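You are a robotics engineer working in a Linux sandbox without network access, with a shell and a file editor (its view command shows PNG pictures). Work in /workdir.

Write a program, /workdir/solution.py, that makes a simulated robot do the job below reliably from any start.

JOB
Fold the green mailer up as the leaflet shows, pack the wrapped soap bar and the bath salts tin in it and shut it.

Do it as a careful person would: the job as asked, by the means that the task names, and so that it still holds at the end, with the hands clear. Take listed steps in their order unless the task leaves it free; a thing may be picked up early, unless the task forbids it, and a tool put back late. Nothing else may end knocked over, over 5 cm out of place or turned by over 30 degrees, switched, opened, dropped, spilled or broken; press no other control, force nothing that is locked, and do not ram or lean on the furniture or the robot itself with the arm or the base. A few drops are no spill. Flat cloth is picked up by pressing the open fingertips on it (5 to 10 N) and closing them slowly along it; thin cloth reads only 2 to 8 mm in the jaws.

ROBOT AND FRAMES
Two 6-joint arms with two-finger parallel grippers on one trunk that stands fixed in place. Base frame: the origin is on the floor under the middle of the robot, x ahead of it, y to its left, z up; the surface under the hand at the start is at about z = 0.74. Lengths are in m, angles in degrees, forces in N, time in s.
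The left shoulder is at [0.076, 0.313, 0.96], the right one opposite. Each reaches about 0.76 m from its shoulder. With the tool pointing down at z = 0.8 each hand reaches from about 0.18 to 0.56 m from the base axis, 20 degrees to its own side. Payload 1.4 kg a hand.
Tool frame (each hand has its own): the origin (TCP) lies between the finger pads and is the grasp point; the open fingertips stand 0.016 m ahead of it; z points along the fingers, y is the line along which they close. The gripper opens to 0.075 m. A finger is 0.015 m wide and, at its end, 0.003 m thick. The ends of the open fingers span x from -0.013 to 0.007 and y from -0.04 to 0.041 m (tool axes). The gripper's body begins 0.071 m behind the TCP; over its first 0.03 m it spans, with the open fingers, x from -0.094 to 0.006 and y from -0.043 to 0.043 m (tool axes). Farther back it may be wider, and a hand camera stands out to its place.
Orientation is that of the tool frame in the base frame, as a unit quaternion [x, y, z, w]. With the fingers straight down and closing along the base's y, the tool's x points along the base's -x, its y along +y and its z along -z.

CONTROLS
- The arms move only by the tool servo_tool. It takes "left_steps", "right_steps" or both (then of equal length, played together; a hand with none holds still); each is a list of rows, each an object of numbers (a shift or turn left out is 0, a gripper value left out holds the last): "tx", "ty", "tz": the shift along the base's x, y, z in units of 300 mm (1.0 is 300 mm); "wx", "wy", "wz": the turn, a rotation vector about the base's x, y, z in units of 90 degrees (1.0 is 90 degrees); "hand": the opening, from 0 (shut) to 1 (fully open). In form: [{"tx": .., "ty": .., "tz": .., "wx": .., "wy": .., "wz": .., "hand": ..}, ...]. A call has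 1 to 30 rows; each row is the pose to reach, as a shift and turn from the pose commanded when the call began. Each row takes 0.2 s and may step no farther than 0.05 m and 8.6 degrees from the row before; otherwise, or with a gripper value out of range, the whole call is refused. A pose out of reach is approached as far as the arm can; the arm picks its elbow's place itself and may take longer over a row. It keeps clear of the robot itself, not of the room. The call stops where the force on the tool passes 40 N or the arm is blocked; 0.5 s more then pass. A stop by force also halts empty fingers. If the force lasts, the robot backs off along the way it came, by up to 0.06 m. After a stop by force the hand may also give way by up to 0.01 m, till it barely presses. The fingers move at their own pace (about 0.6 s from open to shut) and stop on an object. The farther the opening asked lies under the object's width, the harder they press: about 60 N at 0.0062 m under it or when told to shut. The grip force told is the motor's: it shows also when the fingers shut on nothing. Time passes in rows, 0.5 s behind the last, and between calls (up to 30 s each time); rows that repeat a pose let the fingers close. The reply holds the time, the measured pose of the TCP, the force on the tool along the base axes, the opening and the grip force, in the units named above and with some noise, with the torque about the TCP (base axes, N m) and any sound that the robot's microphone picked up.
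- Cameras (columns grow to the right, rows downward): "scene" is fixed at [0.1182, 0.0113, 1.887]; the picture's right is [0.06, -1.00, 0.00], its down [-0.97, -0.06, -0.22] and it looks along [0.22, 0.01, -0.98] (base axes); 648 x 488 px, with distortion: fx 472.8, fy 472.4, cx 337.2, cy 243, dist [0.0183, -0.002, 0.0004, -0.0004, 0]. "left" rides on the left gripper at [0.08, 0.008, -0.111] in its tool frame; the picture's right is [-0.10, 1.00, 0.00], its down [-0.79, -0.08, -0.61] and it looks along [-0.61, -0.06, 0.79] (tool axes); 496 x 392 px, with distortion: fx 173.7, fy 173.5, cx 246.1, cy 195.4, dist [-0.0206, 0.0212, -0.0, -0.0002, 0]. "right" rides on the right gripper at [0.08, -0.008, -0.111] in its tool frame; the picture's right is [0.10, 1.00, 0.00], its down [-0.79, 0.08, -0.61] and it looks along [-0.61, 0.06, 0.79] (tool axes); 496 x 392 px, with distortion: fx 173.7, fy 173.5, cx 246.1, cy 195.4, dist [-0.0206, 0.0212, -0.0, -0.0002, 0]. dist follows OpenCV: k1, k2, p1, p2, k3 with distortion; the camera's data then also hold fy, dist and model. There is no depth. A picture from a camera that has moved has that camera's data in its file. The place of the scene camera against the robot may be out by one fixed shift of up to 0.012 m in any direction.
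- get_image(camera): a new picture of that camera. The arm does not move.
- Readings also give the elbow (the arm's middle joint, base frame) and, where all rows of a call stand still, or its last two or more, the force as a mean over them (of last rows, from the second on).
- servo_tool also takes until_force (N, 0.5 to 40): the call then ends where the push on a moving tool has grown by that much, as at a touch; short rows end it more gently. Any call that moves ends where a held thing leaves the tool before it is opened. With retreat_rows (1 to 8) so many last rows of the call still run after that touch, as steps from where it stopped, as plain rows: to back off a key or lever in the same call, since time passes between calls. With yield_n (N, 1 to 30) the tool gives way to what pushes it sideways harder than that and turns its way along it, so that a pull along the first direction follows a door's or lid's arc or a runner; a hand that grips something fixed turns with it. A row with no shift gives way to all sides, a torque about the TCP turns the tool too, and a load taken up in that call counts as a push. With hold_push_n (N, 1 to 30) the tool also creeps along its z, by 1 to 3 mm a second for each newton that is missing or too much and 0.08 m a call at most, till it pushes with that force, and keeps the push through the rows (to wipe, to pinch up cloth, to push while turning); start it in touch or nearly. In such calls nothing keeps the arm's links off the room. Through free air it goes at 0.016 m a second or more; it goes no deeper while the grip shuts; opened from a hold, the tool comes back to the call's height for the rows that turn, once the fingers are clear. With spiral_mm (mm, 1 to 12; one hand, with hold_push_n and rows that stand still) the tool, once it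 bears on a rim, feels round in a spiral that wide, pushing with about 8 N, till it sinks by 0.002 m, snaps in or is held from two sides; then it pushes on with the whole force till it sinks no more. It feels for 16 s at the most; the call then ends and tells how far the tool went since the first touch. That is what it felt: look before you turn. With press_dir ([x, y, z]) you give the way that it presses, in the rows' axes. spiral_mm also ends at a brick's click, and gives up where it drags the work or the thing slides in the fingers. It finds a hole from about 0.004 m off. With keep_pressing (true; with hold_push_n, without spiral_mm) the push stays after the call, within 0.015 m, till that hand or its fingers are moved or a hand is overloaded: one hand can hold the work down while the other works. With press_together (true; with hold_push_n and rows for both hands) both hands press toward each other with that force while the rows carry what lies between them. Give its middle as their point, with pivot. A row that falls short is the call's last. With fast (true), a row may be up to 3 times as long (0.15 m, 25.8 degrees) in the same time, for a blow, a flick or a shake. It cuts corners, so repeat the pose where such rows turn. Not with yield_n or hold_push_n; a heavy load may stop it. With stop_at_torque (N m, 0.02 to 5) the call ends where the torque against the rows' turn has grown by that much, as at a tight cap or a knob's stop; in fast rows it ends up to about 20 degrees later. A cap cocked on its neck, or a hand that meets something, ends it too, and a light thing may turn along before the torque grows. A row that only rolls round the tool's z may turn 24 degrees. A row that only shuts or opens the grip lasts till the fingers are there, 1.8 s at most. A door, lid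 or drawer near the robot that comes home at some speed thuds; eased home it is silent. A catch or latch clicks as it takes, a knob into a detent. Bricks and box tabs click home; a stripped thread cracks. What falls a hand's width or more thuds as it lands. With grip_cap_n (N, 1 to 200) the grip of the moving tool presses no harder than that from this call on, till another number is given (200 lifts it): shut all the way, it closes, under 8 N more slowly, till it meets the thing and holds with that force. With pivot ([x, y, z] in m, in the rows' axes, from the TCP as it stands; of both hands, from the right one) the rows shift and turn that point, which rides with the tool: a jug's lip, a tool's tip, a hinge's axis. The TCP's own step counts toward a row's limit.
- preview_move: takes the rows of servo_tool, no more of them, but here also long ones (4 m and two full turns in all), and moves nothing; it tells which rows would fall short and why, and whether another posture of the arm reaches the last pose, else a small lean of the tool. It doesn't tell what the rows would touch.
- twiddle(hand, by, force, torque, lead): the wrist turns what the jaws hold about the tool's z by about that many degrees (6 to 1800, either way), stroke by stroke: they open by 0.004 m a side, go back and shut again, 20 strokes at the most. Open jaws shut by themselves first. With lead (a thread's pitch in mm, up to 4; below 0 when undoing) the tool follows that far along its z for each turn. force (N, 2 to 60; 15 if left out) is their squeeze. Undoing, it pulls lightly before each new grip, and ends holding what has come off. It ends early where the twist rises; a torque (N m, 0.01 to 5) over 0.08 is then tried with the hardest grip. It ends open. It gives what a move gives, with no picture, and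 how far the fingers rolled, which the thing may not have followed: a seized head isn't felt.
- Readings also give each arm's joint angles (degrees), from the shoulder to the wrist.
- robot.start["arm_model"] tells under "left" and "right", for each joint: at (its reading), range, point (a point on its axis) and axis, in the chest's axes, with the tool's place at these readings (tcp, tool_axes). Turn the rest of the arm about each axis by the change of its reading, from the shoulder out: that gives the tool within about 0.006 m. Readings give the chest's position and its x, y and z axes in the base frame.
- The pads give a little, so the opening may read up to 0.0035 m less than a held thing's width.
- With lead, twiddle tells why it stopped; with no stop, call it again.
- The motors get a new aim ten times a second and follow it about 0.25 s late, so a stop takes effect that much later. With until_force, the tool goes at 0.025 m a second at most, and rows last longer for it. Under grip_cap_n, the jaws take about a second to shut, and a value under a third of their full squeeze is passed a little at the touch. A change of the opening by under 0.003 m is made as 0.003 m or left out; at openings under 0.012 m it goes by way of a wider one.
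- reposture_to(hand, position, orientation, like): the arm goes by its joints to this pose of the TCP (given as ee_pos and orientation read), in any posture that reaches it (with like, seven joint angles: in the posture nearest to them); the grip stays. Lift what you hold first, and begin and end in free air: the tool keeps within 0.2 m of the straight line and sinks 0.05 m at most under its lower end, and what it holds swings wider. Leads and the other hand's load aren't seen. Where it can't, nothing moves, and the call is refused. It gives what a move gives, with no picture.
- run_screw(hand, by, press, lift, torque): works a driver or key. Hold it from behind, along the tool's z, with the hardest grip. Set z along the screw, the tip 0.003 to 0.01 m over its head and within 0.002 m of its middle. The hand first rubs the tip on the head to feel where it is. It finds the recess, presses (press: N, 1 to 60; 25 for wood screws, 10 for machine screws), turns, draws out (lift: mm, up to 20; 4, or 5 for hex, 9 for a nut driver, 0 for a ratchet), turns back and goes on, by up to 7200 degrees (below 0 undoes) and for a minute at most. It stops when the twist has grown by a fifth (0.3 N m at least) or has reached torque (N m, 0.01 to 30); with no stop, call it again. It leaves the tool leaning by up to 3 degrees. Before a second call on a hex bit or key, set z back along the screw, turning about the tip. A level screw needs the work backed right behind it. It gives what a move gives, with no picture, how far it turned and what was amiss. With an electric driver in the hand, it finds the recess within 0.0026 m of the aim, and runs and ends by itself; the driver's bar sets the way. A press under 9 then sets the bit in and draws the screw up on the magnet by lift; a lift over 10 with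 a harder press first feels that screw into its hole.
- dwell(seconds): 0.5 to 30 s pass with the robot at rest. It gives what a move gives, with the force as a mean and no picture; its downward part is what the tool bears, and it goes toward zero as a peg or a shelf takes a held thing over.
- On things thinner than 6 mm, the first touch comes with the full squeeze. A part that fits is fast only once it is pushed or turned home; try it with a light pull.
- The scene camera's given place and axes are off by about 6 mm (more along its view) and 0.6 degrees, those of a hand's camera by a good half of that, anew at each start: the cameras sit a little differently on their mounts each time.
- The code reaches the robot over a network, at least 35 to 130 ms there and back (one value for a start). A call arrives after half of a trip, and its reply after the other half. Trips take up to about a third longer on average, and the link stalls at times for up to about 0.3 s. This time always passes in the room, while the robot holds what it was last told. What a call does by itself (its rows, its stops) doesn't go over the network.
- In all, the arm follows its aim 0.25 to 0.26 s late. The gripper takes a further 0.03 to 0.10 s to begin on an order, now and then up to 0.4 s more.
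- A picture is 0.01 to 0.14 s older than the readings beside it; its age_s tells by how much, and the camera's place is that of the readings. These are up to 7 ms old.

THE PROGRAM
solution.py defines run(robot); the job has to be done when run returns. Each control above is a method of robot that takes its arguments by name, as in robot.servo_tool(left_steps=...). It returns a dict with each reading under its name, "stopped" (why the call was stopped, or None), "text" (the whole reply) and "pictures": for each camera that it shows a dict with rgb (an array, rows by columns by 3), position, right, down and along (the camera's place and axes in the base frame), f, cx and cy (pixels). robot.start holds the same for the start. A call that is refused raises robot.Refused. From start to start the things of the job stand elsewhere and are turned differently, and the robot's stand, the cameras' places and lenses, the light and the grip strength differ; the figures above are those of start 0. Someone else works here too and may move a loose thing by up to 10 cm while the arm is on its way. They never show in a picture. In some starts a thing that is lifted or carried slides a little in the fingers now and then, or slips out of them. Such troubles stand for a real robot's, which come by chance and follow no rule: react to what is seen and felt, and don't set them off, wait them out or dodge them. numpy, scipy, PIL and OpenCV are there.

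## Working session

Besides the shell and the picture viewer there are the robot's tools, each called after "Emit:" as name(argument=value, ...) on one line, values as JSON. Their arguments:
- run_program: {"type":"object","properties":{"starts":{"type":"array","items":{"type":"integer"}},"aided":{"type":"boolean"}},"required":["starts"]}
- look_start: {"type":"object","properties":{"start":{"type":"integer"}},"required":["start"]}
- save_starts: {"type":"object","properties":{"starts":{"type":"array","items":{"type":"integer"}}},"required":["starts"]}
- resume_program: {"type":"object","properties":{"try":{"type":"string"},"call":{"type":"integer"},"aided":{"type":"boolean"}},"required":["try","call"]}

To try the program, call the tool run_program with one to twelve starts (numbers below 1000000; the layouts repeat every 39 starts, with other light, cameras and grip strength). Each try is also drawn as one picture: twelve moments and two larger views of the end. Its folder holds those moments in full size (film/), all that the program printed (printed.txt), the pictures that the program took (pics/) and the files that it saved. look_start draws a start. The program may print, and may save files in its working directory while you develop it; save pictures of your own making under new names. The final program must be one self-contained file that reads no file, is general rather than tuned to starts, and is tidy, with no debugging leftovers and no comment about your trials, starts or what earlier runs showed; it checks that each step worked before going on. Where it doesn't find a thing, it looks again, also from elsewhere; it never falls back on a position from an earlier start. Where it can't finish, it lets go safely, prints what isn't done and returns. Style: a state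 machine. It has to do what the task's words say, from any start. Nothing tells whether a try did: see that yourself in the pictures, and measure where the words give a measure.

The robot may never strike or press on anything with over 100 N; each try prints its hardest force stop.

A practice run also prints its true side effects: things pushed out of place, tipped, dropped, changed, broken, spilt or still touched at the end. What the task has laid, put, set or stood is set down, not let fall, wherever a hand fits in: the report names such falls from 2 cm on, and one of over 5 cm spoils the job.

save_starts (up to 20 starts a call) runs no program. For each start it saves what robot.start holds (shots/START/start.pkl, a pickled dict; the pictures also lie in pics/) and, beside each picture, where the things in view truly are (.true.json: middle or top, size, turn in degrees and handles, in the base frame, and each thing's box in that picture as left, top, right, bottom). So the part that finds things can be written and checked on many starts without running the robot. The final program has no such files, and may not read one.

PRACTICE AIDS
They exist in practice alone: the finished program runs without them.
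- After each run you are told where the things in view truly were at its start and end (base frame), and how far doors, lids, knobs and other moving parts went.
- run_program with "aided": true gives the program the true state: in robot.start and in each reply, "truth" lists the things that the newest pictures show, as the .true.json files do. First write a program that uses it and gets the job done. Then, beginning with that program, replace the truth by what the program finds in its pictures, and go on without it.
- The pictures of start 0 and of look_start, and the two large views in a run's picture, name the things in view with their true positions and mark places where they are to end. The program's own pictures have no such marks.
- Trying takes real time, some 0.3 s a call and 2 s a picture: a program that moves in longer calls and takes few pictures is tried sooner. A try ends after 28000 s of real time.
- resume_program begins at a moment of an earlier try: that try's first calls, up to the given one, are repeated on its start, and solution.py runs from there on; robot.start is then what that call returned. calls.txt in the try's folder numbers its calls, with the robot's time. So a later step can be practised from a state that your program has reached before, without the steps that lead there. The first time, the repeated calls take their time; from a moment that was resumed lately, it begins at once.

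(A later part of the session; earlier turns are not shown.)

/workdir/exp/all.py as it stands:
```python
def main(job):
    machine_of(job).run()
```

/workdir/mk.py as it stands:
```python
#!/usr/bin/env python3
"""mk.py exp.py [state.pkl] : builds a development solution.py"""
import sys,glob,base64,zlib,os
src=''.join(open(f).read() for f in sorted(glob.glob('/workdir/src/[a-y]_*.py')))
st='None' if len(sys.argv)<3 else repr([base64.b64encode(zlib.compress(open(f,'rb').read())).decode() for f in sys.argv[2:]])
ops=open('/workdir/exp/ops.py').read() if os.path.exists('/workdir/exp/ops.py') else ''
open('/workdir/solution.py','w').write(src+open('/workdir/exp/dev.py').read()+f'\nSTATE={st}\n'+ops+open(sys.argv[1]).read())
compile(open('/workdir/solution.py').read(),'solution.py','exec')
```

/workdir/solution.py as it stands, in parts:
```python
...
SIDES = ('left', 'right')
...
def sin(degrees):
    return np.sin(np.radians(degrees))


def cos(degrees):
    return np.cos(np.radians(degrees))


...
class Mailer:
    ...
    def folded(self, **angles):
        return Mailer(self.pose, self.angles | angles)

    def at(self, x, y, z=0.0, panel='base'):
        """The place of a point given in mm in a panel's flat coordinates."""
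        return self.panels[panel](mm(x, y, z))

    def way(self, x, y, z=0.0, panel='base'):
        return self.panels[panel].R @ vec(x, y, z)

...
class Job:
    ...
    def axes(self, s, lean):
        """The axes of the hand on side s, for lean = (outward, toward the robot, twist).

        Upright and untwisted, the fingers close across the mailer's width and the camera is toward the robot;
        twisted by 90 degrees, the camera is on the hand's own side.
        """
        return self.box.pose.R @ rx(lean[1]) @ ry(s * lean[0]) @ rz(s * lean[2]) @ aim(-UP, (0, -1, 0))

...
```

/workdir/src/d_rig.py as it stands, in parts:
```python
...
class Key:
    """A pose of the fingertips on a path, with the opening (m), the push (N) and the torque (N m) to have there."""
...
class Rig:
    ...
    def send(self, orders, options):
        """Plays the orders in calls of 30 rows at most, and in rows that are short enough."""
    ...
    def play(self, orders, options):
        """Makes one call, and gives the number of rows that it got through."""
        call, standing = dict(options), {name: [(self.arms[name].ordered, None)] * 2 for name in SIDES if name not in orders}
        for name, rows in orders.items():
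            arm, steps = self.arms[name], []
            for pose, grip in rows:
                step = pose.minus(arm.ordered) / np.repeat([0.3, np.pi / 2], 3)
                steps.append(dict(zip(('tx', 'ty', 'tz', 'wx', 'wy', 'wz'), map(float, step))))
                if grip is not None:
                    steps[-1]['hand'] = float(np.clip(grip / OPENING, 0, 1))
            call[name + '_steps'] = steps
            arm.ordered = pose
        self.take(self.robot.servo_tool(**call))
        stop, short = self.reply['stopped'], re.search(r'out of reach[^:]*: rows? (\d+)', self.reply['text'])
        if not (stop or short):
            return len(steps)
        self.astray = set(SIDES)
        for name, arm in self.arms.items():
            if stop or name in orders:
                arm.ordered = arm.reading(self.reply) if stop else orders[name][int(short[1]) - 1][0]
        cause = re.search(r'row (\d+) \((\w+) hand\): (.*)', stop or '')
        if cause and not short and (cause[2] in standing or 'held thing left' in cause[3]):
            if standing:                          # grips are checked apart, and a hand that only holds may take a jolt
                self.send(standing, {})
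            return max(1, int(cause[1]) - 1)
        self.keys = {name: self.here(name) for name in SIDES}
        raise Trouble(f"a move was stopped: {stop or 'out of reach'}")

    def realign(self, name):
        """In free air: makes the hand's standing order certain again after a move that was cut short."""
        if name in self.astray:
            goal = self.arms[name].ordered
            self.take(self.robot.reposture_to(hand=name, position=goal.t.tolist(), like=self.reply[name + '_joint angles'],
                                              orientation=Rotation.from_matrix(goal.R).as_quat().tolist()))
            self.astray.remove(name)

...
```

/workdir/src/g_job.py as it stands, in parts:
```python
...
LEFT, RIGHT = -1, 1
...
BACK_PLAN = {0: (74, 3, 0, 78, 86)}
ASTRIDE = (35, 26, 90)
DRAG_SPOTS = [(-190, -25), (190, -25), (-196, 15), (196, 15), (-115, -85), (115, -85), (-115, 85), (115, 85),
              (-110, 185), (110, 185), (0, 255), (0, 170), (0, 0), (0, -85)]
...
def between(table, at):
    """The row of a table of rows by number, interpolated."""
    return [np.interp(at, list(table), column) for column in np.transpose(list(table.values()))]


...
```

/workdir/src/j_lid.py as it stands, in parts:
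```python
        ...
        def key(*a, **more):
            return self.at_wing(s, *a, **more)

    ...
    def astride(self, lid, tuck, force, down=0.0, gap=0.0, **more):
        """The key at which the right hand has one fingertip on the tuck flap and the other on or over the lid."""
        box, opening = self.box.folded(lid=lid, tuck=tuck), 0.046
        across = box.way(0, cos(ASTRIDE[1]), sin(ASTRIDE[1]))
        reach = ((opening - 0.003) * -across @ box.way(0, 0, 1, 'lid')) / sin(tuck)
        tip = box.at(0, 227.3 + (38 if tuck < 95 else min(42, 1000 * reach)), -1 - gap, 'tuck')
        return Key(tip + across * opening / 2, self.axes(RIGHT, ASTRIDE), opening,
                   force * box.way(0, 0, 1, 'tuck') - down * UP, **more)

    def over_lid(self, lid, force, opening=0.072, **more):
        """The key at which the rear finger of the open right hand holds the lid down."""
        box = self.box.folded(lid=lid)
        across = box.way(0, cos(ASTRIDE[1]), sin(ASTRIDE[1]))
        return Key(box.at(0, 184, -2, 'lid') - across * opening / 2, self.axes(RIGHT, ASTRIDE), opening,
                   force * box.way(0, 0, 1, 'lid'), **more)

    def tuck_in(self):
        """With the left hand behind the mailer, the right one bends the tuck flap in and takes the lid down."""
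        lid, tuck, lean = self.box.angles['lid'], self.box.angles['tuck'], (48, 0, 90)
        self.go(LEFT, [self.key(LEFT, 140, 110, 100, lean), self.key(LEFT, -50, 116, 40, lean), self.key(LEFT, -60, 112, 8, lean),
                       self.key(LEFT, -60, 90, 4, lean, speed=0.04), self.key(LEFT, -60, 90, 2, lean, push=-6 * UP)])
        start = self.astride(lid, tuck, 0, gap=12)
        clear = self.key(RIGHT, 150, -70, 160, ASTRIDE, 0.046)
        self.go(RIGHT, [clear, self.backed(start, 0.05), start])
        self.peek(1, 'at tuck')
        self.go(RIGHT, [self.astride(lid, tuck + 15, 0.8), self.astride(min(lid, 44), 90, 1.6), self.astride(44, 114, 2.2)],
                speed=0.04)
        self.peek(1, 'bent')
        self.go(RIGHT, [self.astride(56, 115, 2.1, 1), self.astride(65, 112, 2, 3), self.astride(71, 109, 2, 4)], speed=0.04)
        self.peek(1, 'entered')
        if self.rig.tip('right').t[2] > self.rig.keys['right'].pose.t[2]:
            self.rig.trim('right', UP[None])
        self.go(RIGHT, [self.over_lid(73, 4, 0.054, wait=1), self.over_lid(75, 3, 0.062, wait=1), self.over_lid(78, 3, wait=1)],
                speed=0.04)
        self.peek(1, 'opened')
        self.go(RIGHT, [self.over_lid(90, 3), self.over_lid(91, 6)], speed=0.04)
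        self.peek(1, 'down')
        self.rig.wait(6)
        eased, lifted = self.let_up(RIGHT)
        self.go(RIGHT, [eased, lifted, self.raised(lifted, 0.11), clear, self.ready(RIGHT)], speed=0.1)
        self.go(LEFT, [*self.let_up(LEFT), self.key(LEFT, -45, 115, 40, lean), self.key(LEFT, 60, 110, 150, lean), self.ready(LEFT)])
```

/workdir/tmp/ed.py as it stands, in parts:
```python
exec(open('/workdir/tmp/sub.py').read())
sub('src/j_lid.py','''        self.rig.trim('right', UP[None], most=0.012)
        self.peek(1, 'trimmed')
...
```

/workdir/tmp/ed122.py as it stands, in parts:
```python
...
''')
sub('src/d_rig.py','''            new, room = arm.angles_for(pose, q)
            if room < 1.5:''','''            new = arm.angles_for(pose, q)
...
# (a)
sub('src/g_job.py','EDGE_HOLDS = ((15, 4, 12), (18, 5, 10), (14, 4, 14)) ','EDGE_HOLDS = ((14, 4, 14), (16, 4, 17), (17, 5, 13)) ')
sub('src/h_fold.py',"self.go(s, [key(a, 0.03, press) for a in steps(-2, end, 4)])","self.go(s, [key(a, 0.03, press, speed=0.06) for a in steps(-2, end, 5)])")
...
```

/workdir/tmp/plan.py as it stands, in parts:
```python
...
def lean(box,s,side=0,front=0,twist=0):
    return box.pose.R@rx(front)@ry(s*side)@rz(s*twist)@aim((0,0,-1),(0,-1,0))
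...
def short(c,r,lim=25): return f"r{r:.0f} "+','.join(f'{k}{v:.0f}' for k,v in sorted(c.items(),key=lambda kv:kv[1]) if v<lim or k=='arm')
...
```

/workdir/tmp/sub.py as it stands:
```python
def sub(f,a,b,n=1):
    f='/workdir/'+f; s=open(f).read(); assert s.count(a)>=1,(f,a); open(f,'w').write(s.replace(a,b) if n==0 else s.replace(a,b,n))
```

```bash
cd /workdir && cat src/f_table.py src/f_track.py
```

```text
# ---------------------------------------------------------------- seeing the table and the things on it

class Grid:
    """Level cells at one height; rows run along x and columns along y."""

    def __init__(self, centre, half, cell, z=TABLE):
        self.cell = cell
        self.xs, self.ys = (c + cell * np.arange(-round(h / cell), round(h / cell) + 1) for c, h in zip(centre, half))
        X, Y = np.meshgrid(self.xs, self.ys, indexing='ij')
        self.points = np.stack([X, Y, np.full_like(X, z)], -1)

    def cover(self, polygons):
        """1 in the cells under these polygons, else 0."""
        mask = np.zeros(self.points.shape[:2], np.float32)
        for polygon in polygons:
            cells = (polygon[:, :2] - self.points[0, 0, :2])[:, ::-1] / self.cell
            cv2.fillPoly(mask, [np.round(cells * 16).astype(np.int32)], 1, shift=4)
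        return mask


def whole_table(z=TABLE):
    return Grid((0.5, 0), (0.4, 0.68), 0.005, z)


def grown(mask, cells):
    return cv2.dilate(mask.astype(np.float32), np.ones((2 * cells + 1,) * 2))


def balance(views, blank):
    """Finds each camera's colour gains from the table round the blank, and applies them to these views."""
    grid = whole_table()
    under = grid.cover(blank.outlines())
    ring, gains = grown(under, 12) > grown(under, 3), {}
    for name in {view.name for view in views}:
        seen = np.vstack([view.colours(grid.points)[ring] for view in views if view.name == name])
        seen = seen[seen[:, 1] > 0.7 * np.percentile(seen[seen[:, 1] > 0, 1], 70)]
        gains[name] = TABLE_COLOUR / np.median(seen, axis=0)
    for view in views:
        view.balance(gains[view.name])
    return gains


class Table:
    """For each y, the stretch of x over which the table top is free: from its near edge to what stands at the back."""

    def __init__(self, views, blank, things):
        grid = whole_table()
        colours = np.array([view.colours(grid.points) for view in views])
        lit = colours[..., 1] > 65
        like = lit & (np.abs(greenness(colours) - greenness(TABLE_COLOUR)) < 0.011)
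        share = cv2.blur(like.sum(0) / np.maximum(lit.sum(0), 1), (3, 3))
        loose = grown(grid.cover([thing.outline() for thing in things]), 5)
        under = grown(grid.cover(blank.outlines()), 2)
        free = (share > 0.45) | (loose > 0)
        middle = np.searchsorted(grid.xs, np.clip(blank.pose.t[0], 0.33, 0.42))
        blocked = cv2.morphologyEx((~free & (under == 0)).astype(np.uint8), cv2.MORPH_OPEN, np.ones((4, 4))) > 0
        blocked[0] = blocked[-1] = True
        self.ys = grid.ys
        self.far = minimum_filter1d(median_filter(grid.xs[middle + blocked[middle:].argmax(0)], 7), 5)
        edges = grid.xs[middle - blocked[middle::-1].argmax(0)]
        self.near = np.percentile(edges[np.abs(grid.ys) < 0.4], 60)

    def clearance(self, points, radii=0.0):
        """How far balls about these points keep from what stands at the back, which leans away as it rises."""
        sideways = np.linspace(-0.06, 0.06, 13)
        far = np.interp(points[:, 1:2] + sideways, self.ys, self.far) + 0.4 * np.maximum(points[:, 2:] - TABLE, 0)
        return (np.hypot(np.maximum(far - points[:, :1], 0), sideways).min(1) - radii).min()


class Thing:
    """The soap bar, known by the brown band on its top, or the round purple tin."""
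    HEIGHT = 0.018

    def __init__(self, name, side, width):
        self.name, self.side, self.width, self.round = name, side, width, name == 'tin'
        self.shape = np.array([rz(a) @ vec(width / 2, 0, 0) for a in range(0, 360, 20)] if self.round else
                              [vec(0.035 * x, width / 2 * y, 0) for x, y in ((1, 1), (-1, 1), (-1, -1), (1, -1))])
        self.pose = None

    def outline(self):
        return self.pose(self.shape)

    def marks(self, view, grid):
        """From 1 where the view shows the thing's colour to -1 where it shows another; 0 where it is dark."""
        colours = view.colours(grid.points)
        green, warm = greenness(colours), warmth(colours)
        beyond = np.minimum(-0.02 - green, 0.015 - warm) / 0.012 if self.round else \
            np.minimum((warm - 0.068) / 0.025, (0.03 - green) / 0.01)
        return (np.clip(beyond, -1, 1) * (colours.sum(-1) > 170)).astype(np.float32)

    def hints(self, views):
        """The places on the table that show most of the thing's colour, best first."""
        grid = whole_table(TABLE + self.HEIGHT)
        marks = np.array([self.marks(view, grid) for view in views])
        share = np.maximum(marks, 0).sum(0) / ((marks != 0).sum(0) + 1)
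        score = cv2.GaussianBlur(share, (0, 0), 2.5) - 1.5 * cv2.GaussianBlur(share, (0, 0), 8)
        peaks = (score > grown(score, 8) - 1e-6) & (score > 0.02) & (grid.points[..., 0] > BODY_FRONT)
        return grid.points[peaks][np.argsort(-score[peaks])][:4]

    def fit(self, views, near, reach=0.018, weight=0.15):
        """How well the thing fits within reach of a place (1 is perfect), and its best pose there.

        weight is the doubt that the views have to outweigh.
        """
        top, cell, half = vec(near[0], near[1], TABLE + self.HEIGHT), 0.0015, 44
        grid, stencil = Grid(top, (reach + half * cell,) * 2, cell, top[2]), Grid((0, 0), (half * cell,) * 2, cell)
        yaws, scores = [0] if self.round else range(0, 180, 3), 0.0
        for view in views:
            marks, ray = self.marks(view, grid), view.pose.t - top
            share = unit(ray)[2] ** 3 * min(1.5, view.f[0] / np.linalg.norm(ray) / 600)
            foot = np.clip(ray * self.HEIGHT / (ray[2] + self.HEIGHT), -0.03, 0.03)
            maps = []
            for yaw in yaws:
                corners = np.vstack([self.shape, self.shape + foot]) if self.round else self.shape * vec(1, 0.37, 0)
                inner = stencil.cover([cv2.convexHull((corners @ rz(yaw).T)[:, :2].astype(np.float32))[:, 0]])
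                ring = grown(inner, 5) - inner
                maps.append(cv2.matchTemplate(marks, inner / inner.sum() - ring / ring.sum(), cv2.TM_CCORR) / 2)
            scores += share * np.array(maps)
            weight += share * np.sqrt((marks != 0)[half // 2:-half // 2, half // 2:-half // 2].mean())
        k, i, j = np.unravel_index(scores.argmax(), scores.shape)
        return float(scores.max() / weight), Pose((grid.xs[i + half], grid.ys[j + half], TABLE), rz(yaws[k]))

    def find(self, views):
        """Looks for the thing all over the table, and tells whether it was found."""
        score, pose = max((self.fit(views, hint) for hint in self.hints(views)), key=lambda fit: fit[0], default=(0, None))
        if score > 0.3:
            self.pose = pose
        return score > 0.3


# ---------------------------------------------------------------- following the mailer as it is folded

class Sight:
    """A view made ready to be compared with the mailer.  doubt is the uncertainty of its pose (m, degrees)."""

    def __init__(self, view, doubt):
        self.view, self.told = view, view.pose
        self.doubt = np.repeat([doubt[0], np.radians(doubt[1])], 3)
        light, plain = view.soft[..., 1], view.green < 0.085
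        robot = (light < 72) & (warmth(view.soft) < 0.04) | (light > 175) & (view.name == 'scene')
        self.covered = cv2.morphologyEx((plain & robot).astype(np.float32), cv2.MORPH_OPEN, np.ones((4, 4)))
        self.vote = (np.where(plain, -1, 1) * (1 - self.covered)).astype(np.float32)

    def edges(self, mailer, mask):
        """The rim points at which the green should be seen to end: numbers, places, picture places and normals."""
        view, (points, ways) = self.view, mailer.rim()
        faces, eye = mailer.R[RIM_PANEL, :, 2], view.pose.t - points
        facing, far = np.sign((faces * eye).sum(1))[:, None], np.linalg.norm(eye, axis=1)
        cut_pixels = RIM_CUT * (np.cross(ways, faces) * eye).sum(1) * CARD * view.f[0] / far ** 2
        points = points + faces * facing * CARD / 2
        uv = view.project(points)
        along = view.project(points + ways * 1e-3) - uv
        normals = facing * along[:, ::-1] * vec(-1, 1) / (np.linalg.norm(along, axis=1)[:, None] + 1e-9)
        behind = sample(mask, (uv + 2.5 * normals)[None])[0]
        covered = sample(self.covered, np.stack([uv - 2 * normals, uv + 2 * normals])).max(0)
        seen = np.flatnonzero(((cut_pixels > 0.45) | (behind == 0)) & (covered < 0.3) & view.inside(uv, 4)
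                              & (eye @ view.pose.R[:, 2] < -0.02))
        seen = seen[~mailer.hides(points[seen], view.pose.t)]
        return seen, points[seen], uv[seen], normals[seen]

    def drops(self, uv, normals, reach):
        """How clearly (0 to 1) the green ends within reach pixels of each place, and how far out."""
        if not len(uv):
            return np.zeros(0), np.zeros(0)
        s = np.arange(-reach - 1.5, reach + 1.6, 0.5)
        line = uv[:, None] + normals[:, None] * s[None, :, None]
        green, free = sample(self.view.green, line), sample(self.covered, line + 1.5 * normals[:, None]) < 0.3
        drop = (green[:, :-4] - green[:, 4:]) * (green[:, :-4] > 0.075) * free[:, 4:]
        rows, s = np.arange(len(uv)), s[2:-2]
        nearness = np.exp(-0.5 * (s / reach) ** 2)
        best = (np.minimum(drop, 0.04 + drop / 8) * nearness)[:, 1:-1].argmax(1) + 1
        before, peak, after = (drop[rows, best + k] for k in (-1, 0, 1))
        offset = s[best] + np.clip(0.25 * (after - before) / np.maximum(2 * peak - before - after, 1e-4), -0.5, 0.5)
        return np.clip(peak / 0.03 - 0.4, 0, 1) * nearness[best] ** 0.5, offset

    def agreement(self, mailer, reach=2.0):
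        """How well this mailer agrees with the picture: a score, and the clearness of each edge point."""
        mask = mailer.silhouette(self.view)
        clear = self.drops(*self.edges(mailer, mask)[2:], reach)[0]
        pixel = 100 * np.linalg.norm(self.view.pose.t - mailer.pose.t) / self.view.f[0]
        return (clear - 0.3).sum() + 0.25 * pixel ** 2 * cv2.mean(self.vote * mask)[0] * mask.size, clear


def refine(sights, mailer, spreads, reaches):
    """Fits the mailer's pose, the creases named in spreads and the cameras' poses to the edges in the pictures."""
    loose, first = [NAMES.index(name) for name in spreads], mailer
    size = 3 + len(loose)
    spread = np.concatenate([(0.02, 0.02, 0.2), np.radians(list(spreads.values())), *[s.doubt for s in sights]])
    x = np.concatenate([np.zeros(size), *[s.view.pose.minus(s.told) for s in sights]])
    for reach in reaches:
        H, g = np.diag(spread ** -2.0), -x / spread ** 2
        hinges = [(mailer.at(*PANELS[name][1], 0, name), mailer.way(*PANELS[name][2], 0, name)) for name in spreads]
        for k, sight in enumerate(sights):
            view = sight.view
            seen, points, uv, normals = sight.edges(mailer, mailer.silhouette(view))
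            clear, offset = sight.drops(uv, normals, reach)
            slope = np.stack([((view.project(points + d) - uv) * normals).sum(1) for d in 1e-4 * np.eye(3)], 1) / 1e-4
            J = np.zeros((len(seen), len(x)))
            J[:, :2], J[:, 2] = slope[:, :2], np.cross(points - mailer.pose.t, slope)[:, 2]
            for j, (point, axis) in enumerate(hinges):
                J[:, 3 + j] = RIM_HANGS_ON[seen, loose[j]] * (np.cross(points - point, slope) @ axis)
            J[:, size + 6 * k:size + 6 * k + 6] = -np.hstack([slope, np.cross(points - view.pose.t, slope)])
            variance = 0.6 ** 2 + (0.0008 * np.linalg.norm(slope, axis=1)) ** 2
            weight = 0.3 * clear / (variance + offset ** 2 * min(1, 3 / reach) ** 2)
            H, g = H + J.T @ (J * weight[:, None]), g + J.T @ (weight * offset)
        x = x + np.linalg.solve(H, g)
        mailer = Mailer(first.pose.nudged(np.r_[x[:2], 0, 0, 0, x[2]]),
                        first.angles | {name: first.angles[name] + np.degrees(d) for name, d in zip(spreads, x[3:])})
        for sight, shift in zip(sights, x[size:].reshape(-1, 6)):
            sight.view.pose = sight.told.nudged(shift)
    return mailer


def likely_pose(scene, mailer):
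    """Where the mailer's outline fits the view from above best, within 0.14 m and 45 degrees of its pose."""
    view, best = scene.view, (-np.inf,)
    pixel = (view.pose.t[2] - TABLE) / view.f[0]
    reach, edge = int(0.14 / pixel), 300
    vote = np.pad(scene.vote, edge)
    for yaw in range(-45, 46, 3):
        turned = Mailer(Pose(mailer.pose.t, rz(yaw) @ mailer.pose.R), mailer.angles)
        mask = turned.silhouette(view).astype(np.float32)
        u, v, w, h = cv2.boundingRect(mask.astype(np.uint8))
        score = cv2.matchTemplate(vote[edge + v - reach:edge + v + h + reach, edge + u - reach:edge + u + w + reach],
                                  mask[v:v + h, u:u + w], cv2.TM_CCORR)
        _, top, _, place = cv2.minMaxLoc(score)
        best = max(best, (top - abs(yaw), place, yaw))
    uv = view.project(mailer.pose.t + np.array([(0, 0, 0), mm(1, 0, 0), mm(0, 1, 0)]))
    shift = np.linalg.solve((uv[1:] - uv[0]).T, np.subtract(best[1], reach))
    return Pose(mailer.pose.t + mm(*shift, 0), rz(best[2]) @ mailer.pose.R)


def track(sights, before, pose, angles, touched):
    """The mailer as the pictures show it, and the share of its edges that were found.

    pose is where it is expected, angles gives the expected angle and the range of each crease that has been worked on
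    since, and touched names the creases that are no longer flat.  The last sight is the view from above.
    """
    expected = {name: (before.angles[name], 3) for name in NAMES if name in touched} | angles
    spreads, found = {name: within for name, (_, within) in expected.items()}, []

    def score(mailer):
        surprise = sum(min(4, 2 * ((mailer.angles[name] - angle) / within) ** 2) for name, (angle, within) in expected.items())
        return sum(sight.agreement(mailer)[0] for sight in sights) - surprise

    def vary(mailer, name, trials):
        return max((mailer.folded(**{name: trial}) for trial in (mailer.angles[name], *trials)), key=score)

    hoped = before.folded(**{name: angle for name, (angle, _) in angles.items()})
    for guess in (hoped, before) if angles else (before,):
        likely = likely_pose(sights[-1], Mailer(pose, guess.angles))
        for start in (pose, likely) if gap(pose, likely) > 0.008 else (pose,):
            for sight in sights:
                sight.view.pose = sight.told
            mailer = refine(sights, Mailer(start, guess.angles), spreads, (8, 6, 4))
            for name in sorted(angles, key=NAMES.index):
                (angle, within), was = angles[name], before.angles[name]
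                mailer = vary(mailer, name, np.arange(min(angle - within, was - 5), max(angle + within, was + 5), 3))
            mailer = refine(sights, mailer, spreads, (4, 3, 2))
            for name in sorted(expected, key=NAMES.index) if angles else ():
                mailer = vary(mailer, name, mailer.angles[name] + np.r_[-15, -10, -6, -3, 3, 6, 10, 15])
            mailer = refine(sights, mailer, spreads, (2, 2, 2))
            found.append((score(mailer), np.concatenate([sight.agreement(mailer)[1] for sight in sights]).mean(), mailer))
    _, share, mailer = max(found, key=lambda fit: fit[0])
    return mailer, share
```

```bash
cd /workdir && cp -r src old/src_134 && cat > /tmp/e1.py <<'EOF'
exec(open('/workdir/tmp/sub.py').read())
sub('src/g_job.py', "ASTRIDE = (35, 26, 90)\n", "ASTRIDE = {56: (35, 26, 90), 68: (35, 12, 90)}          # the hand's lean, by the lid's angle\n")
sub('src/j_lid.py', """        box, opening = self.box.folded(lid=lid, tuck=tuck), 0.046
        across = box.way(0, cos(ASTRIDE[1]), sin(ASTRIDE[1]))
""", """        box, opening, lean = self.box.folded(lid=lid, tuck=tuck), 0.046, between(ASTRIDE, lid)
        across = box.way(0, cos(lean[1]), sin(lean[1]))
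""")
sub('src/j_lid.py', "return Key(tip + across * opening / 2, self.axes(RIGHT, ASTRIDE), opening,", "return Key(tip + across * opening / 2, self.axes(RIGHT, lean), opening,")
sub('src/j_lid.py', """        box = self.box.folded(lid=lid)
        across = box.way(0, cos(ASTRIDE[1]), sin(ASTRIDE[1]))
        return Key(box.at(0, 184, -2, 'lid') - across * opening / 2, self.axes(RIGHT, ASTRIDE), opening,
""", """        box, lean = self.box.folded(lid=lid), between(ASTRIDE, lid)
        across = box.way(0, cos(lean[1]), sin(lean[1]))
        return Key(box.at(0, 184, -2, 'lid') - across * opening / 2, self.axes(RIGHT, lean), opening,
""")
sub('src/j_lid.py', "clear = self.key(RIGHT, 150, -70, 160, ASTRIDE, 0.046)", "clear = self.key(RIGHT, 150, -70, 160, between(ASTRIDE, 0), 0.046)")
sub('src/j_lid.py', "self.astride(65, 112, 2, 3), self.astride(71, 109, 2, 4)]", "self.astride(64, 112, 2, 2), self.astride(70, 109, 2, 3)]")
sub('src/d_rig.py', """            if standing:                          # grips are checked apart, and a hand that only holds may take a jolt
                self.send(standing, {})
""", """            for name in SIDES:                    # grips are checked apart, and a hand that only holds may take a jolt
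                self.realign(name)
            if standing:
                self.send(standing, {})
""")
sub('src/d_rig.py', '"""In free air: makes the hand\'s standing order certain again after a move that was cut short."""', '"""Makes the hand\'s standing order certain again after a move that was cut short."""')
EOF
python3 /tmp/e1.py && ./mk.py exp/all.py && python3 -c "import ast;ast.parse(open('solution.py').read())" && (OMP_NUM_THREADS=1 OPENBLAS_NUM_THREADS=1 timeout 500 python3 -u tmp/drym.py 4 q > tmp/d0.txt; ./dsum tmp/d0.txt | tail -12 | cut -c1-200); cat steps
```

```text
== tmp/d0.txt
PLACE [0.368 0.15  0.741] -74 2 2 room 11 here -90 gap 0.205
PLACE [0.368 0.    0.741] -94 8 8 room 11 here -90 gap 0.161
PLACE [0.38  0.    0.741] -86 2 2 room 9 here 9 gap 0.027
PLACE [0.404 0.    0.741] -86 3 3 room 9 here -12 gap 0.043
Done: the mailer is folded, packed and shut.
time 585 cpu 76
drag.r r6 a99  drag.l r21 a99  tuck_in.r r34 a22
#!/usr/bin/env python3
"""steps run: one line per start with the steps tried"""
import sys,glob,re
for d in sorted(glob.glob(f'/workdir/runs/{sys.argv[1]}_start*')):
    o=[]
    for l in open(d+'/log.txt'):
        if l.startswith('STEP'):
            w=l[5:].split(); n=int(w[-1]); name=' '.join(x for x in w[:-1] if x not in('the','up','in','wall','upright','fold'))
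            if n>1 and o and o[-1].startswith(name): o[-1]=f'{name} x{n}'
            else: o.append(name+(f' x{n}' if n>1 else ''))
        elif l.startswith('PLACE'): o.append('@'+','.join(re.findall(r'-?\d+\.?\d*',l)[i] for i in (0,1,3)))
        elif l.startswith(('TROUBLE','GIVE','Traceback')): o.append('!'+l.strip()[8:70])
        elif 'end' in l and l.startswith('SAVED'): o.append(l.split()[3])
    print(d.split('_')[-1],'|',' | '.join(o))
```

Emit:
run_program(starts=[1,3,4,5,6,7], aided=true)

```text
start 1: the program ran to its end; ended at 322 s after 262 calls; force stops 0; side effects: none; picture: runs/134_start1/film.png
truly, at the start (base frame, m): green mailer middle [0.448, -0.08, 0.741], turned -72.0 degrees; wrapped soap bar middle [0.537, 0.22, 0.749], turned 6.0 degrees; green mailer inside top [0.452, -0.079, 0.742], turned -72.0 degrees; bath salts tin middle [0.666, -0.229, 0.749], turned 61.0 degrees; green mailer right front ear middle [0.401, -0.214, 0.741], turned to -0.0 degrees (shut 90.0, open 0.0); green mailer front wall middle [0.366, -0.106, 0.741], turned to 0.0 degrees (shut 90.0, open 0.0); green mailer right outer wall middle [0.485, -0.196, 0.741], turned to -0.0 degrees (shut 90.0, open 0.0); green mailer right wall top middle [0.495, -0.228, 0.741], turned to 0.0 degrees (shut 90.0, open 0.0); green mailer right inner wall middle [0.505, -0.259, 0.741], turned to 0.0 degrees (shut 90.0, open 0.0); green mailer left front ear middle [0.333, 0.002, 0.741], turned to -0.0 degrees (shut 90.0, open 0.0); green mailer right back ear middle [0.564, -0.162, 0.741], turned to 0.0 degrees (shut 90.0, open 0.0); green mailer back wall middle [0.531, -0.053, 0.741], turned to -0.0 degrees (shut 90.0, open 0.0); green mailer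 left outer wall middle [0.411, 0.036, 0.741], turned to -0.0 degrees (shut 90.0, open 0.0); green mailer left wall top middle [0.401, 0.068, 0.741], turned to 0.0 degrees (shut 90.0, open 0.0); green mailer left back ear middle [0.495, 0.054, 0.741], turned to 0.0 degrees (shut 90.0, open 0.0); green mailer left inner wall middle [0.391, 0.099, 0.741], turned to 0.0 degrees (shut 90.0, open 0.0)
truly, at the end (base frame, m): green mailer middle [0.469, 0.129, 0.741], turned -67.0 degrees; wrapped soap bar middle [0.518, 0.456, 0.749], turned 3.0 degrees; green mailer inside top [0.472, 0.131, 0.742], turned -67.0 degrees; bath salts tin middle [0.361, -0.473, 0.749], turned 73.0 degrees; green mailer left inner wall middle [0.395, 0.302, 0.741], turned to 0.0 degrees (shut 90.0, open 0.0); green mailer left wall top middle [0.408, 0.272, 0.741], turned to -0.0 degrees (shut 90.0, open 0.0); green mailer left front ear middle [0.346, 0.2, 0.746], turned to 0.0 degrees (shut 90.0, open 0.0); green mailer left outer wall middle [0.421, 0.241, 0.741], turned to 0.0 degrees (shut 90.0, open 0.0); green mailer left back ear middle [0.503, 0.266, 0.741], turned to 0.0 degrees (shut 90.0, open 0.0); green mailer front wall middle [0.389, 0.095, 0.747], turned to 10.4 degrees (shut 90.0, open 0.0); green mailer left lid wing middle [0.587, 0.294, 0.741], turned to 0.0 degrees (shut 90.0, open 0.0); green mailer back wall middle [0.549, 0.163, 0.741], turned to -0.2 degrees (shut 90.0, open 0.0); green mailer lid middle [0.628, 0.197, 0.741], turned to 0.1 degrees (shut 90.0, open 0.0); green mailer right front ear middle [0.435, -0.008, 0.746], turned to 0.0 degrees (shut 90.0, open 0.0)
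truly, parts that move: green mailer right front ear turns from 90 (shut) to 0 (open) degrees: -0 at the start, -0 to -0 on the way, 0 at the end; green mailer front wall turns from 90 (shut) to 0 (open) degrees: 0 at the start, 0 to 10.4 on the way, 10.4 at the end; green mailer right outer wall turns from 90 (shut) to 0 (open) degrees: -0 at the start, -0.1 to 0.1 on the way, 0.1 at the end; green mailer right wall top turns from 90 (shut) to 0 (open) degrees: 0 at the start, -0.1 to 0 on the way, -0 at the end; green mailer right inner wall turns from 90 (shut) to 0 (open) degrees: 0 at the start, 0 to 0.1 on the way, 0 at the end; green mailer left front ear turns from 90 (shut) to 0 (open) degrees: -0 at the start, -0 to -0 on the way, 0 at the end; green mailer right back ear turns from 90 (shut) to 0 (open) degrees: 0 at the start, 0 to 0 on the way, 0 at the end; green mailer back wall turns from 90 (shut) to 0 (open) degrees: -0 at the start, -0.2 to -0 on the way, -0.2 at the end
Not done: lift the front wall, lift the lid's wing, fold the back wall up, fold the front wall up, fold the left ears in, fold the right ears in, lift the right flap, roll the right wall in, lift the left flap, roll the left wall in, fold the tuck flap, fold the left wing, fold the right wing, pack the soap, pack the tin, crease the lid, shut the lid (the right hand cannot reach [ 0.492 -0.072  0.86 ]).

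start 3: the program ran to its end; ended at 1094 s after 568 calls; force stops 0; side effects: none; picture: runs/134_start3/film.png
truly, at the start (base frame, m): green mailer middle [0.494, 0.036, 0.741], turned -128.0 degrees; wrapped soap bar middle [0.726, 0.067, 0.749], turned 136.0 degrees; green mailer inside top [0.497, 0.033, 0.742], turned -128.0 degrees; bath salts tin middle [0.502, -0.336, 0.749], turned 101.0 degrees; green mailer left front ear middle [0.495, 0.178, 0.741], turned to -0.0 degrees (shut 90.0, open 0.0); green mailer right inner wall middle [0.379, -0.113, 0.741], turned to 0.0 degrees (shut 90.0, open 0.0)
truly, at the end (base frame, m): green mailer left wall top middle [0.387, 0.101, 0.803], turned to 89.1 degrees (shut 90.0, open 0.0); green mailer left outer wall middle [0.387, 0.103, 0.772], turned to 89.6 degrees (shut 90.0, open 0.0); green mailer left inner wall middle [0.387, 0.098, 0.773], turned to 90.8 degrees (shut 90.0, open 0.0); green mailer left lid wing middle [0.387, 0.093, 0.778], turned to 94.2 degrees (shut 90.0, open 0.0); green mailer right wall top middle [0.389, -0.077, 0.803], turned to 89.7 degrees (shut 90.0, open 0.0); green mailer right outer wall middle [0.389, -0.079, 0.772], turned to 89.6 degrees (shut 90.0, open 0.0); green mailer right inner wall middle [0.389, -0.074, 0.773], turned to 90.1 degrees (shut 90.0, open 0.0); green mailer lid middle [0.388, 0.012, 0.801], turned to 91.5 degrees (shut 90.0, open 0.0); green mailer front wall middle [0.332, 0.011, 0.772], turned to 89.4 degrees (shut 90.0, open 0.0); green mailer tuck flap middle [0.334, 0.011, 0.771], turned to 88.1 degrees (shut 90.0, open 0.0); green mailer back wall middle [0.444, 0.012, 0.772], turned to 90.7 degrees (shut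 90.0, open 0.0)
truly, parts that move: green mailer left front ear turns from 90 (shut) to 0 (open) degrees: -0 at the start, -51.4 to 159.2 on the way, 89.5 at the end; green mailer right inner wall turns from 90 (shut) to 0 (open) degrees: 0 at the start, 0 to 108.2 on the way, 90.1 at the end; green mailer right wall top turns from 90 (shut) to 0 (open) degrees: 0 at the start, -2.1 to 103.6 on the way, 89.7 at the end; green mailer front wall turns from 90 (shut) to 0 (open) degrees: 0 at the start, -0.3 to 155.6 on the way, 89.4 at the end; green mailer right outer wall turns from 90 (shut) to 0 (open) degrees: -0 at the start, -0.1 to 90.4 on the way, 89.6 at the end; green mailer right back ear turns from 90 (shut) to 0 (open) degrees: 0 at the start, -78.2 to 148.8 on the way, 89.5 at the end; green mailer right lid wing turns from 90 (shut) to 0 (open) degrees: 0 at the start, 0 to 157 on the way, 92.6 at the end; green mailer right front ear turns from 90 (shut) to 0 (open) degrees: -0 at the start, -51.4 to 162.8 on the way, 89.5 at the end
Done: the mailer is folded, packed and shut.

start 4: the program ran to its end; ended at 1151 s after 624 calls; force stops 1, the hardest at 40 N; side effects: none; picture: runs/134_start4/film.png
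truly, at the start (base frame, m): green mailer middle [0.322, -0.005, 0.741], turned -114.0 degrees; wrapped soap bar middle [0.584, 0.132, 0.749], turned 160.0 degrees; green mailer inside top [0.326, -0.006, 0.742], turned -114.0 degrees; bath salts tin middle [0.369, -0.355, 0.749], turned 149.0 degrees; green mailer right back ear middle [0.354, -0.143, 0.741], turned to 0.0 degrees (shut 90.0, open 0.0); green mailer right lid wing middle [0.438, -0.173, 0.741], turned to 0.0 degrees (shut 90.0, open 0.0); green mailer right wall top middle [0.259, -0.146, 0.741], turned to 0.0 degrees (shut 90.0, open 0.0); green mailer right outer wall middle [0.272, -0.116, 0.741], turned to -0.0 degrees (shut 90.0, open 0.0); green mailer right inner wall middle [0.245, -0.176, 0.741], turned to 0.0 degrees (shut 90.0, open 0.0); green mailer back wall middle [0.402, -0.041, 0.741], turned to -0.0 degrees (shut 90.0, open 0.0); green mailer lid middle [0.48, -0.076, 0.741], turned to -0.0 degrees (shut 90.0, open 0.0); green mailer right front ear middle [0.198, -0.073, 0.741], turned to -0.0 degrees (shut 90.0, open 0.0); green mailer tuck flap middle [0.555, -0.11, 0.741], turned to -0.0 degrees (shut 90.0, open 0.0); green mailer front wall middle [0.244, 0.031, 0.741], turned to 0.0 degrees (shut 90.0, open 0.0); green mailer left back ear middle [0.447, 0.063, 0.741], turned to 0.0 degrees (shut 90.0, open 0.0); green mailer left lid wing middle [0.525, 0.02, 0.741], turned to 0.0 degrees (shut 90.0, open 0.0)
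truly, at the end (base frame, m): green mailer middle [0.398, 0.02, 0.741], turned -80.0 degrees; green mailer left wall top middle [0.382, 0.107, 0.803], turned to 89.0 degrees (shut 90.0, open 0.0); green mailer left outer wall middle [0.382, 0.109, 0.772], turned to 89.6 degrees (shut 90.0, open 0.0); green mailer left inner wall middle [0.383, 0.105, 0.773], turned to 90.8 degrees (shut 90.0, open 0.0); green mailer right wall top middle [0.414, -0.068, 0.803], turned to 89.2 degrees (shut 90.0, open 0.0); green mailer right outer wall middle [0.414, -0.07, 0.772], turned to 89.6 degrees (shut 90.0, open 0.0); green mailer right inner wall middle [0.414, -0.065, 0.773], turned to 90.1 degrees (shut 90.0, open 0.0); green mailer lid middle [0.399, 0.02, 0.801], turned to 91.5 degrees (shut 90.0, open 0.0); green mailer front wall middle [0.343, 0.01, 0.772], turned to 89.4 degrees (shut 90.0, open 0.0); leaflet middle [0.679, -0.397, 0.873], turned -81.0 degrees; green mailer back wall middle [0.453, 0.03, 0.772], turned to 90.7 degrees (shut 90.0, open 0.0)
truly, parts that move: green mailer right back ear turns from 90 (shut) to 0 (open) degrees: 0 at the start, -80.8 to 150.5 on the way, 89.5 at the end; green mailer right lid wing turns from 90 (shut) to 0 (open) degrees: 0 at the start, 0 to 160.6 on the way, 94.8 at the end; green mailer right wall top turns from 90 (shut) to 0 (open) degrees: 0 at the start, -0.5 to 94.2 on the way, 89.2 at the end; green mailer right outer wall turns from 90 (shut) to 0 (open) degrees: -0 at the start, -0.1 to 90.4 on the way, 89.6 at the end; green mailer right inner wall turns from 90 (shut) to 0 (open) degrees: 0 at the start, 0 to 107.7 on the way, 90.1 at the end; green mailer back wall turns from 90 (shut) to 0 (open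) degrees: -0 at the start, -0 to 164.4 on the way, 90.7 at the end; green mailer lid turns from 90 (shut) to 0 (open) degrees: -0 at the start, -74.1 to 91.5 on the way, 91.5 at the end; green mailer right front ear turns from 90 (shut) to 0 (open) degrees: -0 at the start, -35.4 to 161.1 on the way, 89.5 at the end
Done: the mailer is folded, packed and shut.

start 5: the program ran to its end; ended at 1581 s after 1017 calls; force stops 0; side effects: none; picture: runs/134_start5/film.png
truly, at the start (base frame, m): green mailer middle [0.339, 0.135, 0.741], turned -120.0 degrees; wrapped soap bar middle [0.478, 0.261, 0.751], turned 83.0 degrees; green mailer inside top [0.343, 0.133, 0.742], turned -120.0 degrees; bath salts tin middle [0.578, -0.073, 0.749], turned -6.0 degrees; green mailer left front ear middle [0.321, 0.276, 0.741], turned to -0.0 degrees (shut 90.0, open 0.0); green mailer front wall middle [0.264, 0.178, 0.741], turned to -0.0 degrees (shut 90.0, open 0.0); green mailer left outer wall middle [0.4, 0.241, 0.741], turned to -0.0 degrees (shut 90.0, open 0.0); green mailer left wall top middle [0.416, 0.27, 0.741], turned to 0.0 degrees (shut 90.0, open 0.0); green mailer left inner wall middle [0.433, 0.298, 0.741], turned to -0.0 degrees (shut 90.0, open 0.0); green mailer left back ear middle [0.47, 0.191, 0.741], turned to 0.0 degrees (shut 90.0, open 0.0); green mailer back wall middle [0.415, 0.092, 0.741], turned to 0.0 degrees (shut 90.0, open 0.0); green mailer right front ear middle [0.209, 0.079, 0.741], turned to -0.0 degrees (shut 90.0, open 0.0); green mailer right outer wall middle [0.279, 0.029, 0.741], turned to -0.0 degrees (shut 90.0, open 0.0); leaflet middle [0.626, -0.365, 0.873], turned -77.0 degrees; green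 mailer right wall top middle [0.262, 0.0, 0.741], turned to -0.0 degrees (shut 90.0, open 0.0); green mailer left lid wing middle [0.543, 0.14, 0.741], turned to 0.0 degrees (shut 90.0, open 0.0)
truly, at the end (base frame, m): green mailer middle [0.483, 0.019, 0.741], turned -89.0 degrees; wrapped soap bar middle [0.473, 0.019, 0.751], turned 23.0 degrees; green mailer inside top [0.487, 0.019, 0.742], turned -89.0 degrees; bath salts tin middle [0.488, -0.029, 0.751], turned 117.0 degrees; green mailer left lid wing middle [0.482, 0.1, 0.828], turned to 94.0 degrees (shut 90.0, open 0.0); green mailer left wall top middle [0.482, 0.108, 0.803], turned to 88.5 degrees (shut 90.0, open 0.0); green mailer left outer wall middle [0.482, 0.11, 0.772], turned to 89.6 degrees (shut 90.0, open 0.0); green mailer tuck flap middle [0.438, 0.019, 0.872], turned to 70.9 degrees (shut 90.0, open 0.0); green mailer right lid wing middle [0.484, -0.063, 0.828], turned to 90.0 degrees (shut 90.0, open 0.0); green mailer right wall top middle [0.484, -0.069, 0.803], turned to 95.6 degrees (shut 90.0, open 0.0); leaflet middle [0.653, -0.442, 0.873], turned -76.0 degrees; green mailer right outer wall middle [0.484, -0.072, 0.772], turned to 89.6 degrees (shut 90.0, open 0.0); green mailer front wall middle [0.427, 0.019, 0.772], turned to 89.8 degrees (shut 90.0, open 0.0); green mailer right inner wall middle [0.484, -0.067, 0.772], turned to 83.7 degrees (shut 90.0, open 0.0); green mailer lid middle [0.501, 0.02, 0.843], turned to 42.0 degrees (shut 90.0, open 0.0)
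truly, parts that move: green mailer left front ear turns from 90 (shut) to 0 (open) degrees: -0 at the start, -39.5 to 160.6 on the way, 89.5 at the end; green mailer front wall turns from 90 (shut) to 0 (open) degrees: -0 at the start, -0 to 152.8 on the way, 89.8 at the end; green mailer left outer wall turns from 90 (shut) to 0 (open) degrees: -0 at the start, -0.1 to 90.4 on the way, 89.6 at the end; green mailer left wall top turns from 90 (shut) to 0 (open) degrees: 0 at the start, -0.5 to 101.1 on the way, 88.5 at the end; green mailer left inner wall turns from 90 (shut) to 0 (open) degrees: -0 at the start, -0.1 to 107.7 on the way, 91 at the end; green mailer left back ear turns from 90 (shut) to 0 (open) degrees: 0 at the start, -80.9 to 157.6 on the way, 89.5 at the end; green mailer back wall turns from 90 (shut) to 0 (open) degrees: 0 at the start, 0 to 164.5 on the way, 90.9 at the end; green mailer right front ear turns from 90 (shut) to 0 (open) degrees: -0 at the start, -39.5 to 159.1 on the way, 89.5 at the end
Not done: shut the lid (the soap is nowhere to be seen).

start 6: the program ran to its end; ended at 1040 s after 554 calls; force stops 2, the hardest at 40 N; side effects: none; picture: runs/134_start6/film.png
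truly, at the start (base frame, m): green mailer middle [0.448, -0.031, 0.741], turned -109.0 degrees; wrapped soap bar middle [0.534, 0.195, 0.75], turned -87.0 degrees; green mailer inside top [0.452, -0.032, 0.742], turned -109.0 degrees; bath salts tin middle [0.418, -0.371, 0.749], turned 61.0 degrees; green mailer right inner wall middle [0.388, -0.209, 0.741], turned to 0.0 degrees (shut 90.0, open 0.0); green mailer left inner wall middle [0.509, 0.147, 0.741], turned to -0.0 degrees (shut 90.0, open 0.0); green mailer right wall top middle [0.399, -0.178, 0.741], turned to 0.0 degrees (shut 90.0, open 0.0); green mailer left front ear middle [0.404, 0.104, 0.741], turned to -0.0 degrees (shut 90.0, open 0.0); pen pot middle [0.76, 0.5, 0.789], turned -90.0 degrees
truly, at the end (base frame, m): green mailer middle [0.41, 0.015, 0.741], turned -91.0 degrees; green mailer left wall top middle [0.411, 0.104, 0.803], turned to 88.5 degrees (shut 90.0, open 0.0); green mailer left outer wall middle [0.411, 0.106, 0.772], turned to 89.6 degrees (shut 90.0, open 0.0); green mailer left inner wall middle [0.411, 0.101, 0.773], turned to 91.4 degrees (shut 90.0, open 0.0); green mailer right wall top middle [0.408, -0.074, 0.803], turned to 90.6 degrees (shut 90.0, open 0.0); green mailer right outer wall middle [0.408, -0.076, 0.772], turned to 89.6 degrees (shut 90.0, open 0.0); green mailer right inner wall middle [0.408, -0.071, 0.772], turned to 89.2 degrees (shut 90.0, open 0.0); green mailer front wall middle [0.353, 0.016, 0.772], turned to 89.4 degrees (shut 90.0, open 0.0); green mailer lid middle [0.41, 0.015, 0.801], turned to 91.5 degrees (shut 90.0, open 0.0); leaflet middle [0.681, -0.484, 0.873], turned -90.0 degrees
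truly, parts that move: green mailer right inner wall turns from 90 (shut) to 0 (open) degrees: 0 at the start, 0 to 107.9 on the way, 89.2 at the end; green mailer left inner wall turns from 90 (shut) to 0 (open) degrees: -0 at the start, -0 to 108.1 on the way, 91.4 at the end; green mailer right wall top turns from 90 (shut) to 0 (open) degrees: 0 at the start, -0.7 to 101.1 on the way, 90.6 at the end; green mailer left front ear turns from 90 (shut) to 0 (open) degrees: -0 at the start, -37.7 to 162.3 on the way, 89.5 at the end; green mailer right outer wall turns from 90 (shut) to 0 (open) degrees: -0 at the start, -0.1 to 90.4 on the way, 89.6 at the end; green mailer right front ear turns from 90 (shut) to 0 (open) degrees: -0 at the start, -37.7 to 163 on the way, 89.5 at the end; green mailer right back ear turns from 90 (shut) to 0 (open) degrees: 0 at the start, -73.8 to 150.2 on the way, 89.5 at the end; green mailer left wall top turns from 90 (shut) to 0 (open) degrees: -0 at the start, -1.5 to 101.3 on the way, 88.5 at the end
Done: the mailer is folded, packed and shut.

start 7: the program ran to its end; ended at 1199 s after 613 calls; force stops 2, the hardest at 40 N; side effects: none; picture: runs/134_start7/film.png
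truly, at the start (base frame, m): green mailer middle [0.335, -0.051, 0.741], turned -94.0 degrees; wrapped soap bar middle [0.412, 0.268, 0.749], turned 13.0 degrees; green mailer inside top [0.339, -0.052, 0.742], turned -94.0 degrees; bath salts tin middle [0.269, -0.34, 0.749], turned 152.0 degrees; green mailer right outer wall middle [0.328, -0.173, 0.741], turned to -0.0 degrees (shut 90.0, open 0.0); green mailer left front ear middle [0.257, 0.067, 0.741], turned to -0.0 degrees (shut 90.0, open 0.0); green mailer right front ear middle [0.243, -0.159, 0.741], turned to -0.0 degrees (shut 90.0, open 0.0); green mailer right wall top middle [0.326, -0.206, 0.741], turned to 0.0 degrees (shut 90.0, open 0.0); green mailer right inner wall middle [0.324, -0.239, 0.741], turned to 0.0 degrees (shut 90.0, open 0.0); green mailer left wall top middle [0.345, 0.104, 0.741], turned to 0.0 degrees (shut 90.0, open 0.0); green mailer left outer wall middle [0.343, 0.07, 0.741], turned to -0.0 degrees (shut 90.0, open 0.0); green mailer front wall middle [0.249, -0.046, 0.741], turned to 0.0 degrees (shut 90.0, open 0.0); green mailer left inner wall middle [0.347, 0.136, 0.741], turned to 0.0 degrees (shut 90.0, open 0.0); green mailer right back ear middle [0.414, -0.17, 0.741], turned to 0.0 degrees (shut 90.0, open 0.0); green mailer back wall middle [0.422, -0.057, 0.741], turned to -0.0 degrees (shut 90.0, open 0.0); green mailer left back ear middle [0.428, 0.056, 0.741], turned to 0.0 degrees (shut 90.0, open 0.0)
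truly, at the end (base frame, m): green mailer left wall top middle [0.409, 0.12, 0.803], turned to 91.5 degrees (shut 90.0, open 0.0); green mailer left outer wall middle [0.409, 0.122, 0.772], turned to 89.6 degrees (shut 90.0, open 0.0); green mailer left lid wing middle [0.408, 0.112, 0.783], turned to 94.8 degrees (shut 90.0, open 0.0); green mailer right lid wing middle [0.396, -0.073, 0.814], turned to -18.7 degrees (shut 90.0, open 0.0); leaflet middle [0.596, -0.407, 0.873], turned -103.0 degrees; green mailer right outer wall middle [0.396, -0.06, 0.772], turned to 89.6 degrees (shut 90.0, open 0.0); green mailer tuck flap middle [0.349, 0.035, 0.781], turned to 91.6 degrees (shut 90.0, open 0.0); green mailer front wall middle [0.346, 0.035, 0.772], turned to 89.6 degrees (shut 90.0, open 0.0); green mailer lid middle [0.404, 0.031, 0.806], turned to 87.7 degrees (shut 90.0, open 0.0)
truly, parts that move: green mailer right outer wall turns from 90 (shut) to 0 (open) degrees: -0 at the start, -0 to 90.4 on the way, 89.6 at the end; green mailer left front ear turns from 90 (shut) to 0 (open) degrees: -0 at the start, -26.3 to 163 on the way, 89.5 at the end; green mailer right front ear turns from 90 (shut) to 0 (open) degrees: -0 at the start, -26.3 to 162.8 on the way, 89.5 at the end; green mailer right wall top turns from 90 (shut) to 0 (open) degrees: 0 at the start, -1.1 to 101.3 on the way, 94.9 at the end; green mailer right inner wall turns from 90 (shut) to 0 (open) degrees: 0 at the start, 0 to 101.3 on the way, 87.8 at the end; green mailer left wall top turns from 90 (shut) to 0 (open) degrees: 0 at the start, -0.9 to 101.4 on the way, 91.5 at the end; green mailer left outer wall turns from 90 (shut) to 0 (open) degrees: -0 at the start, -0.1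 to 90.4 on the way, 89.6 at the end; green mailer front wall turns from 90 (shut) to 0 (open) degrees: 0 at the start, 0 to 148.6 on the way, 89.6 at the end
Done: the mailer is folded, packed and shut.
```

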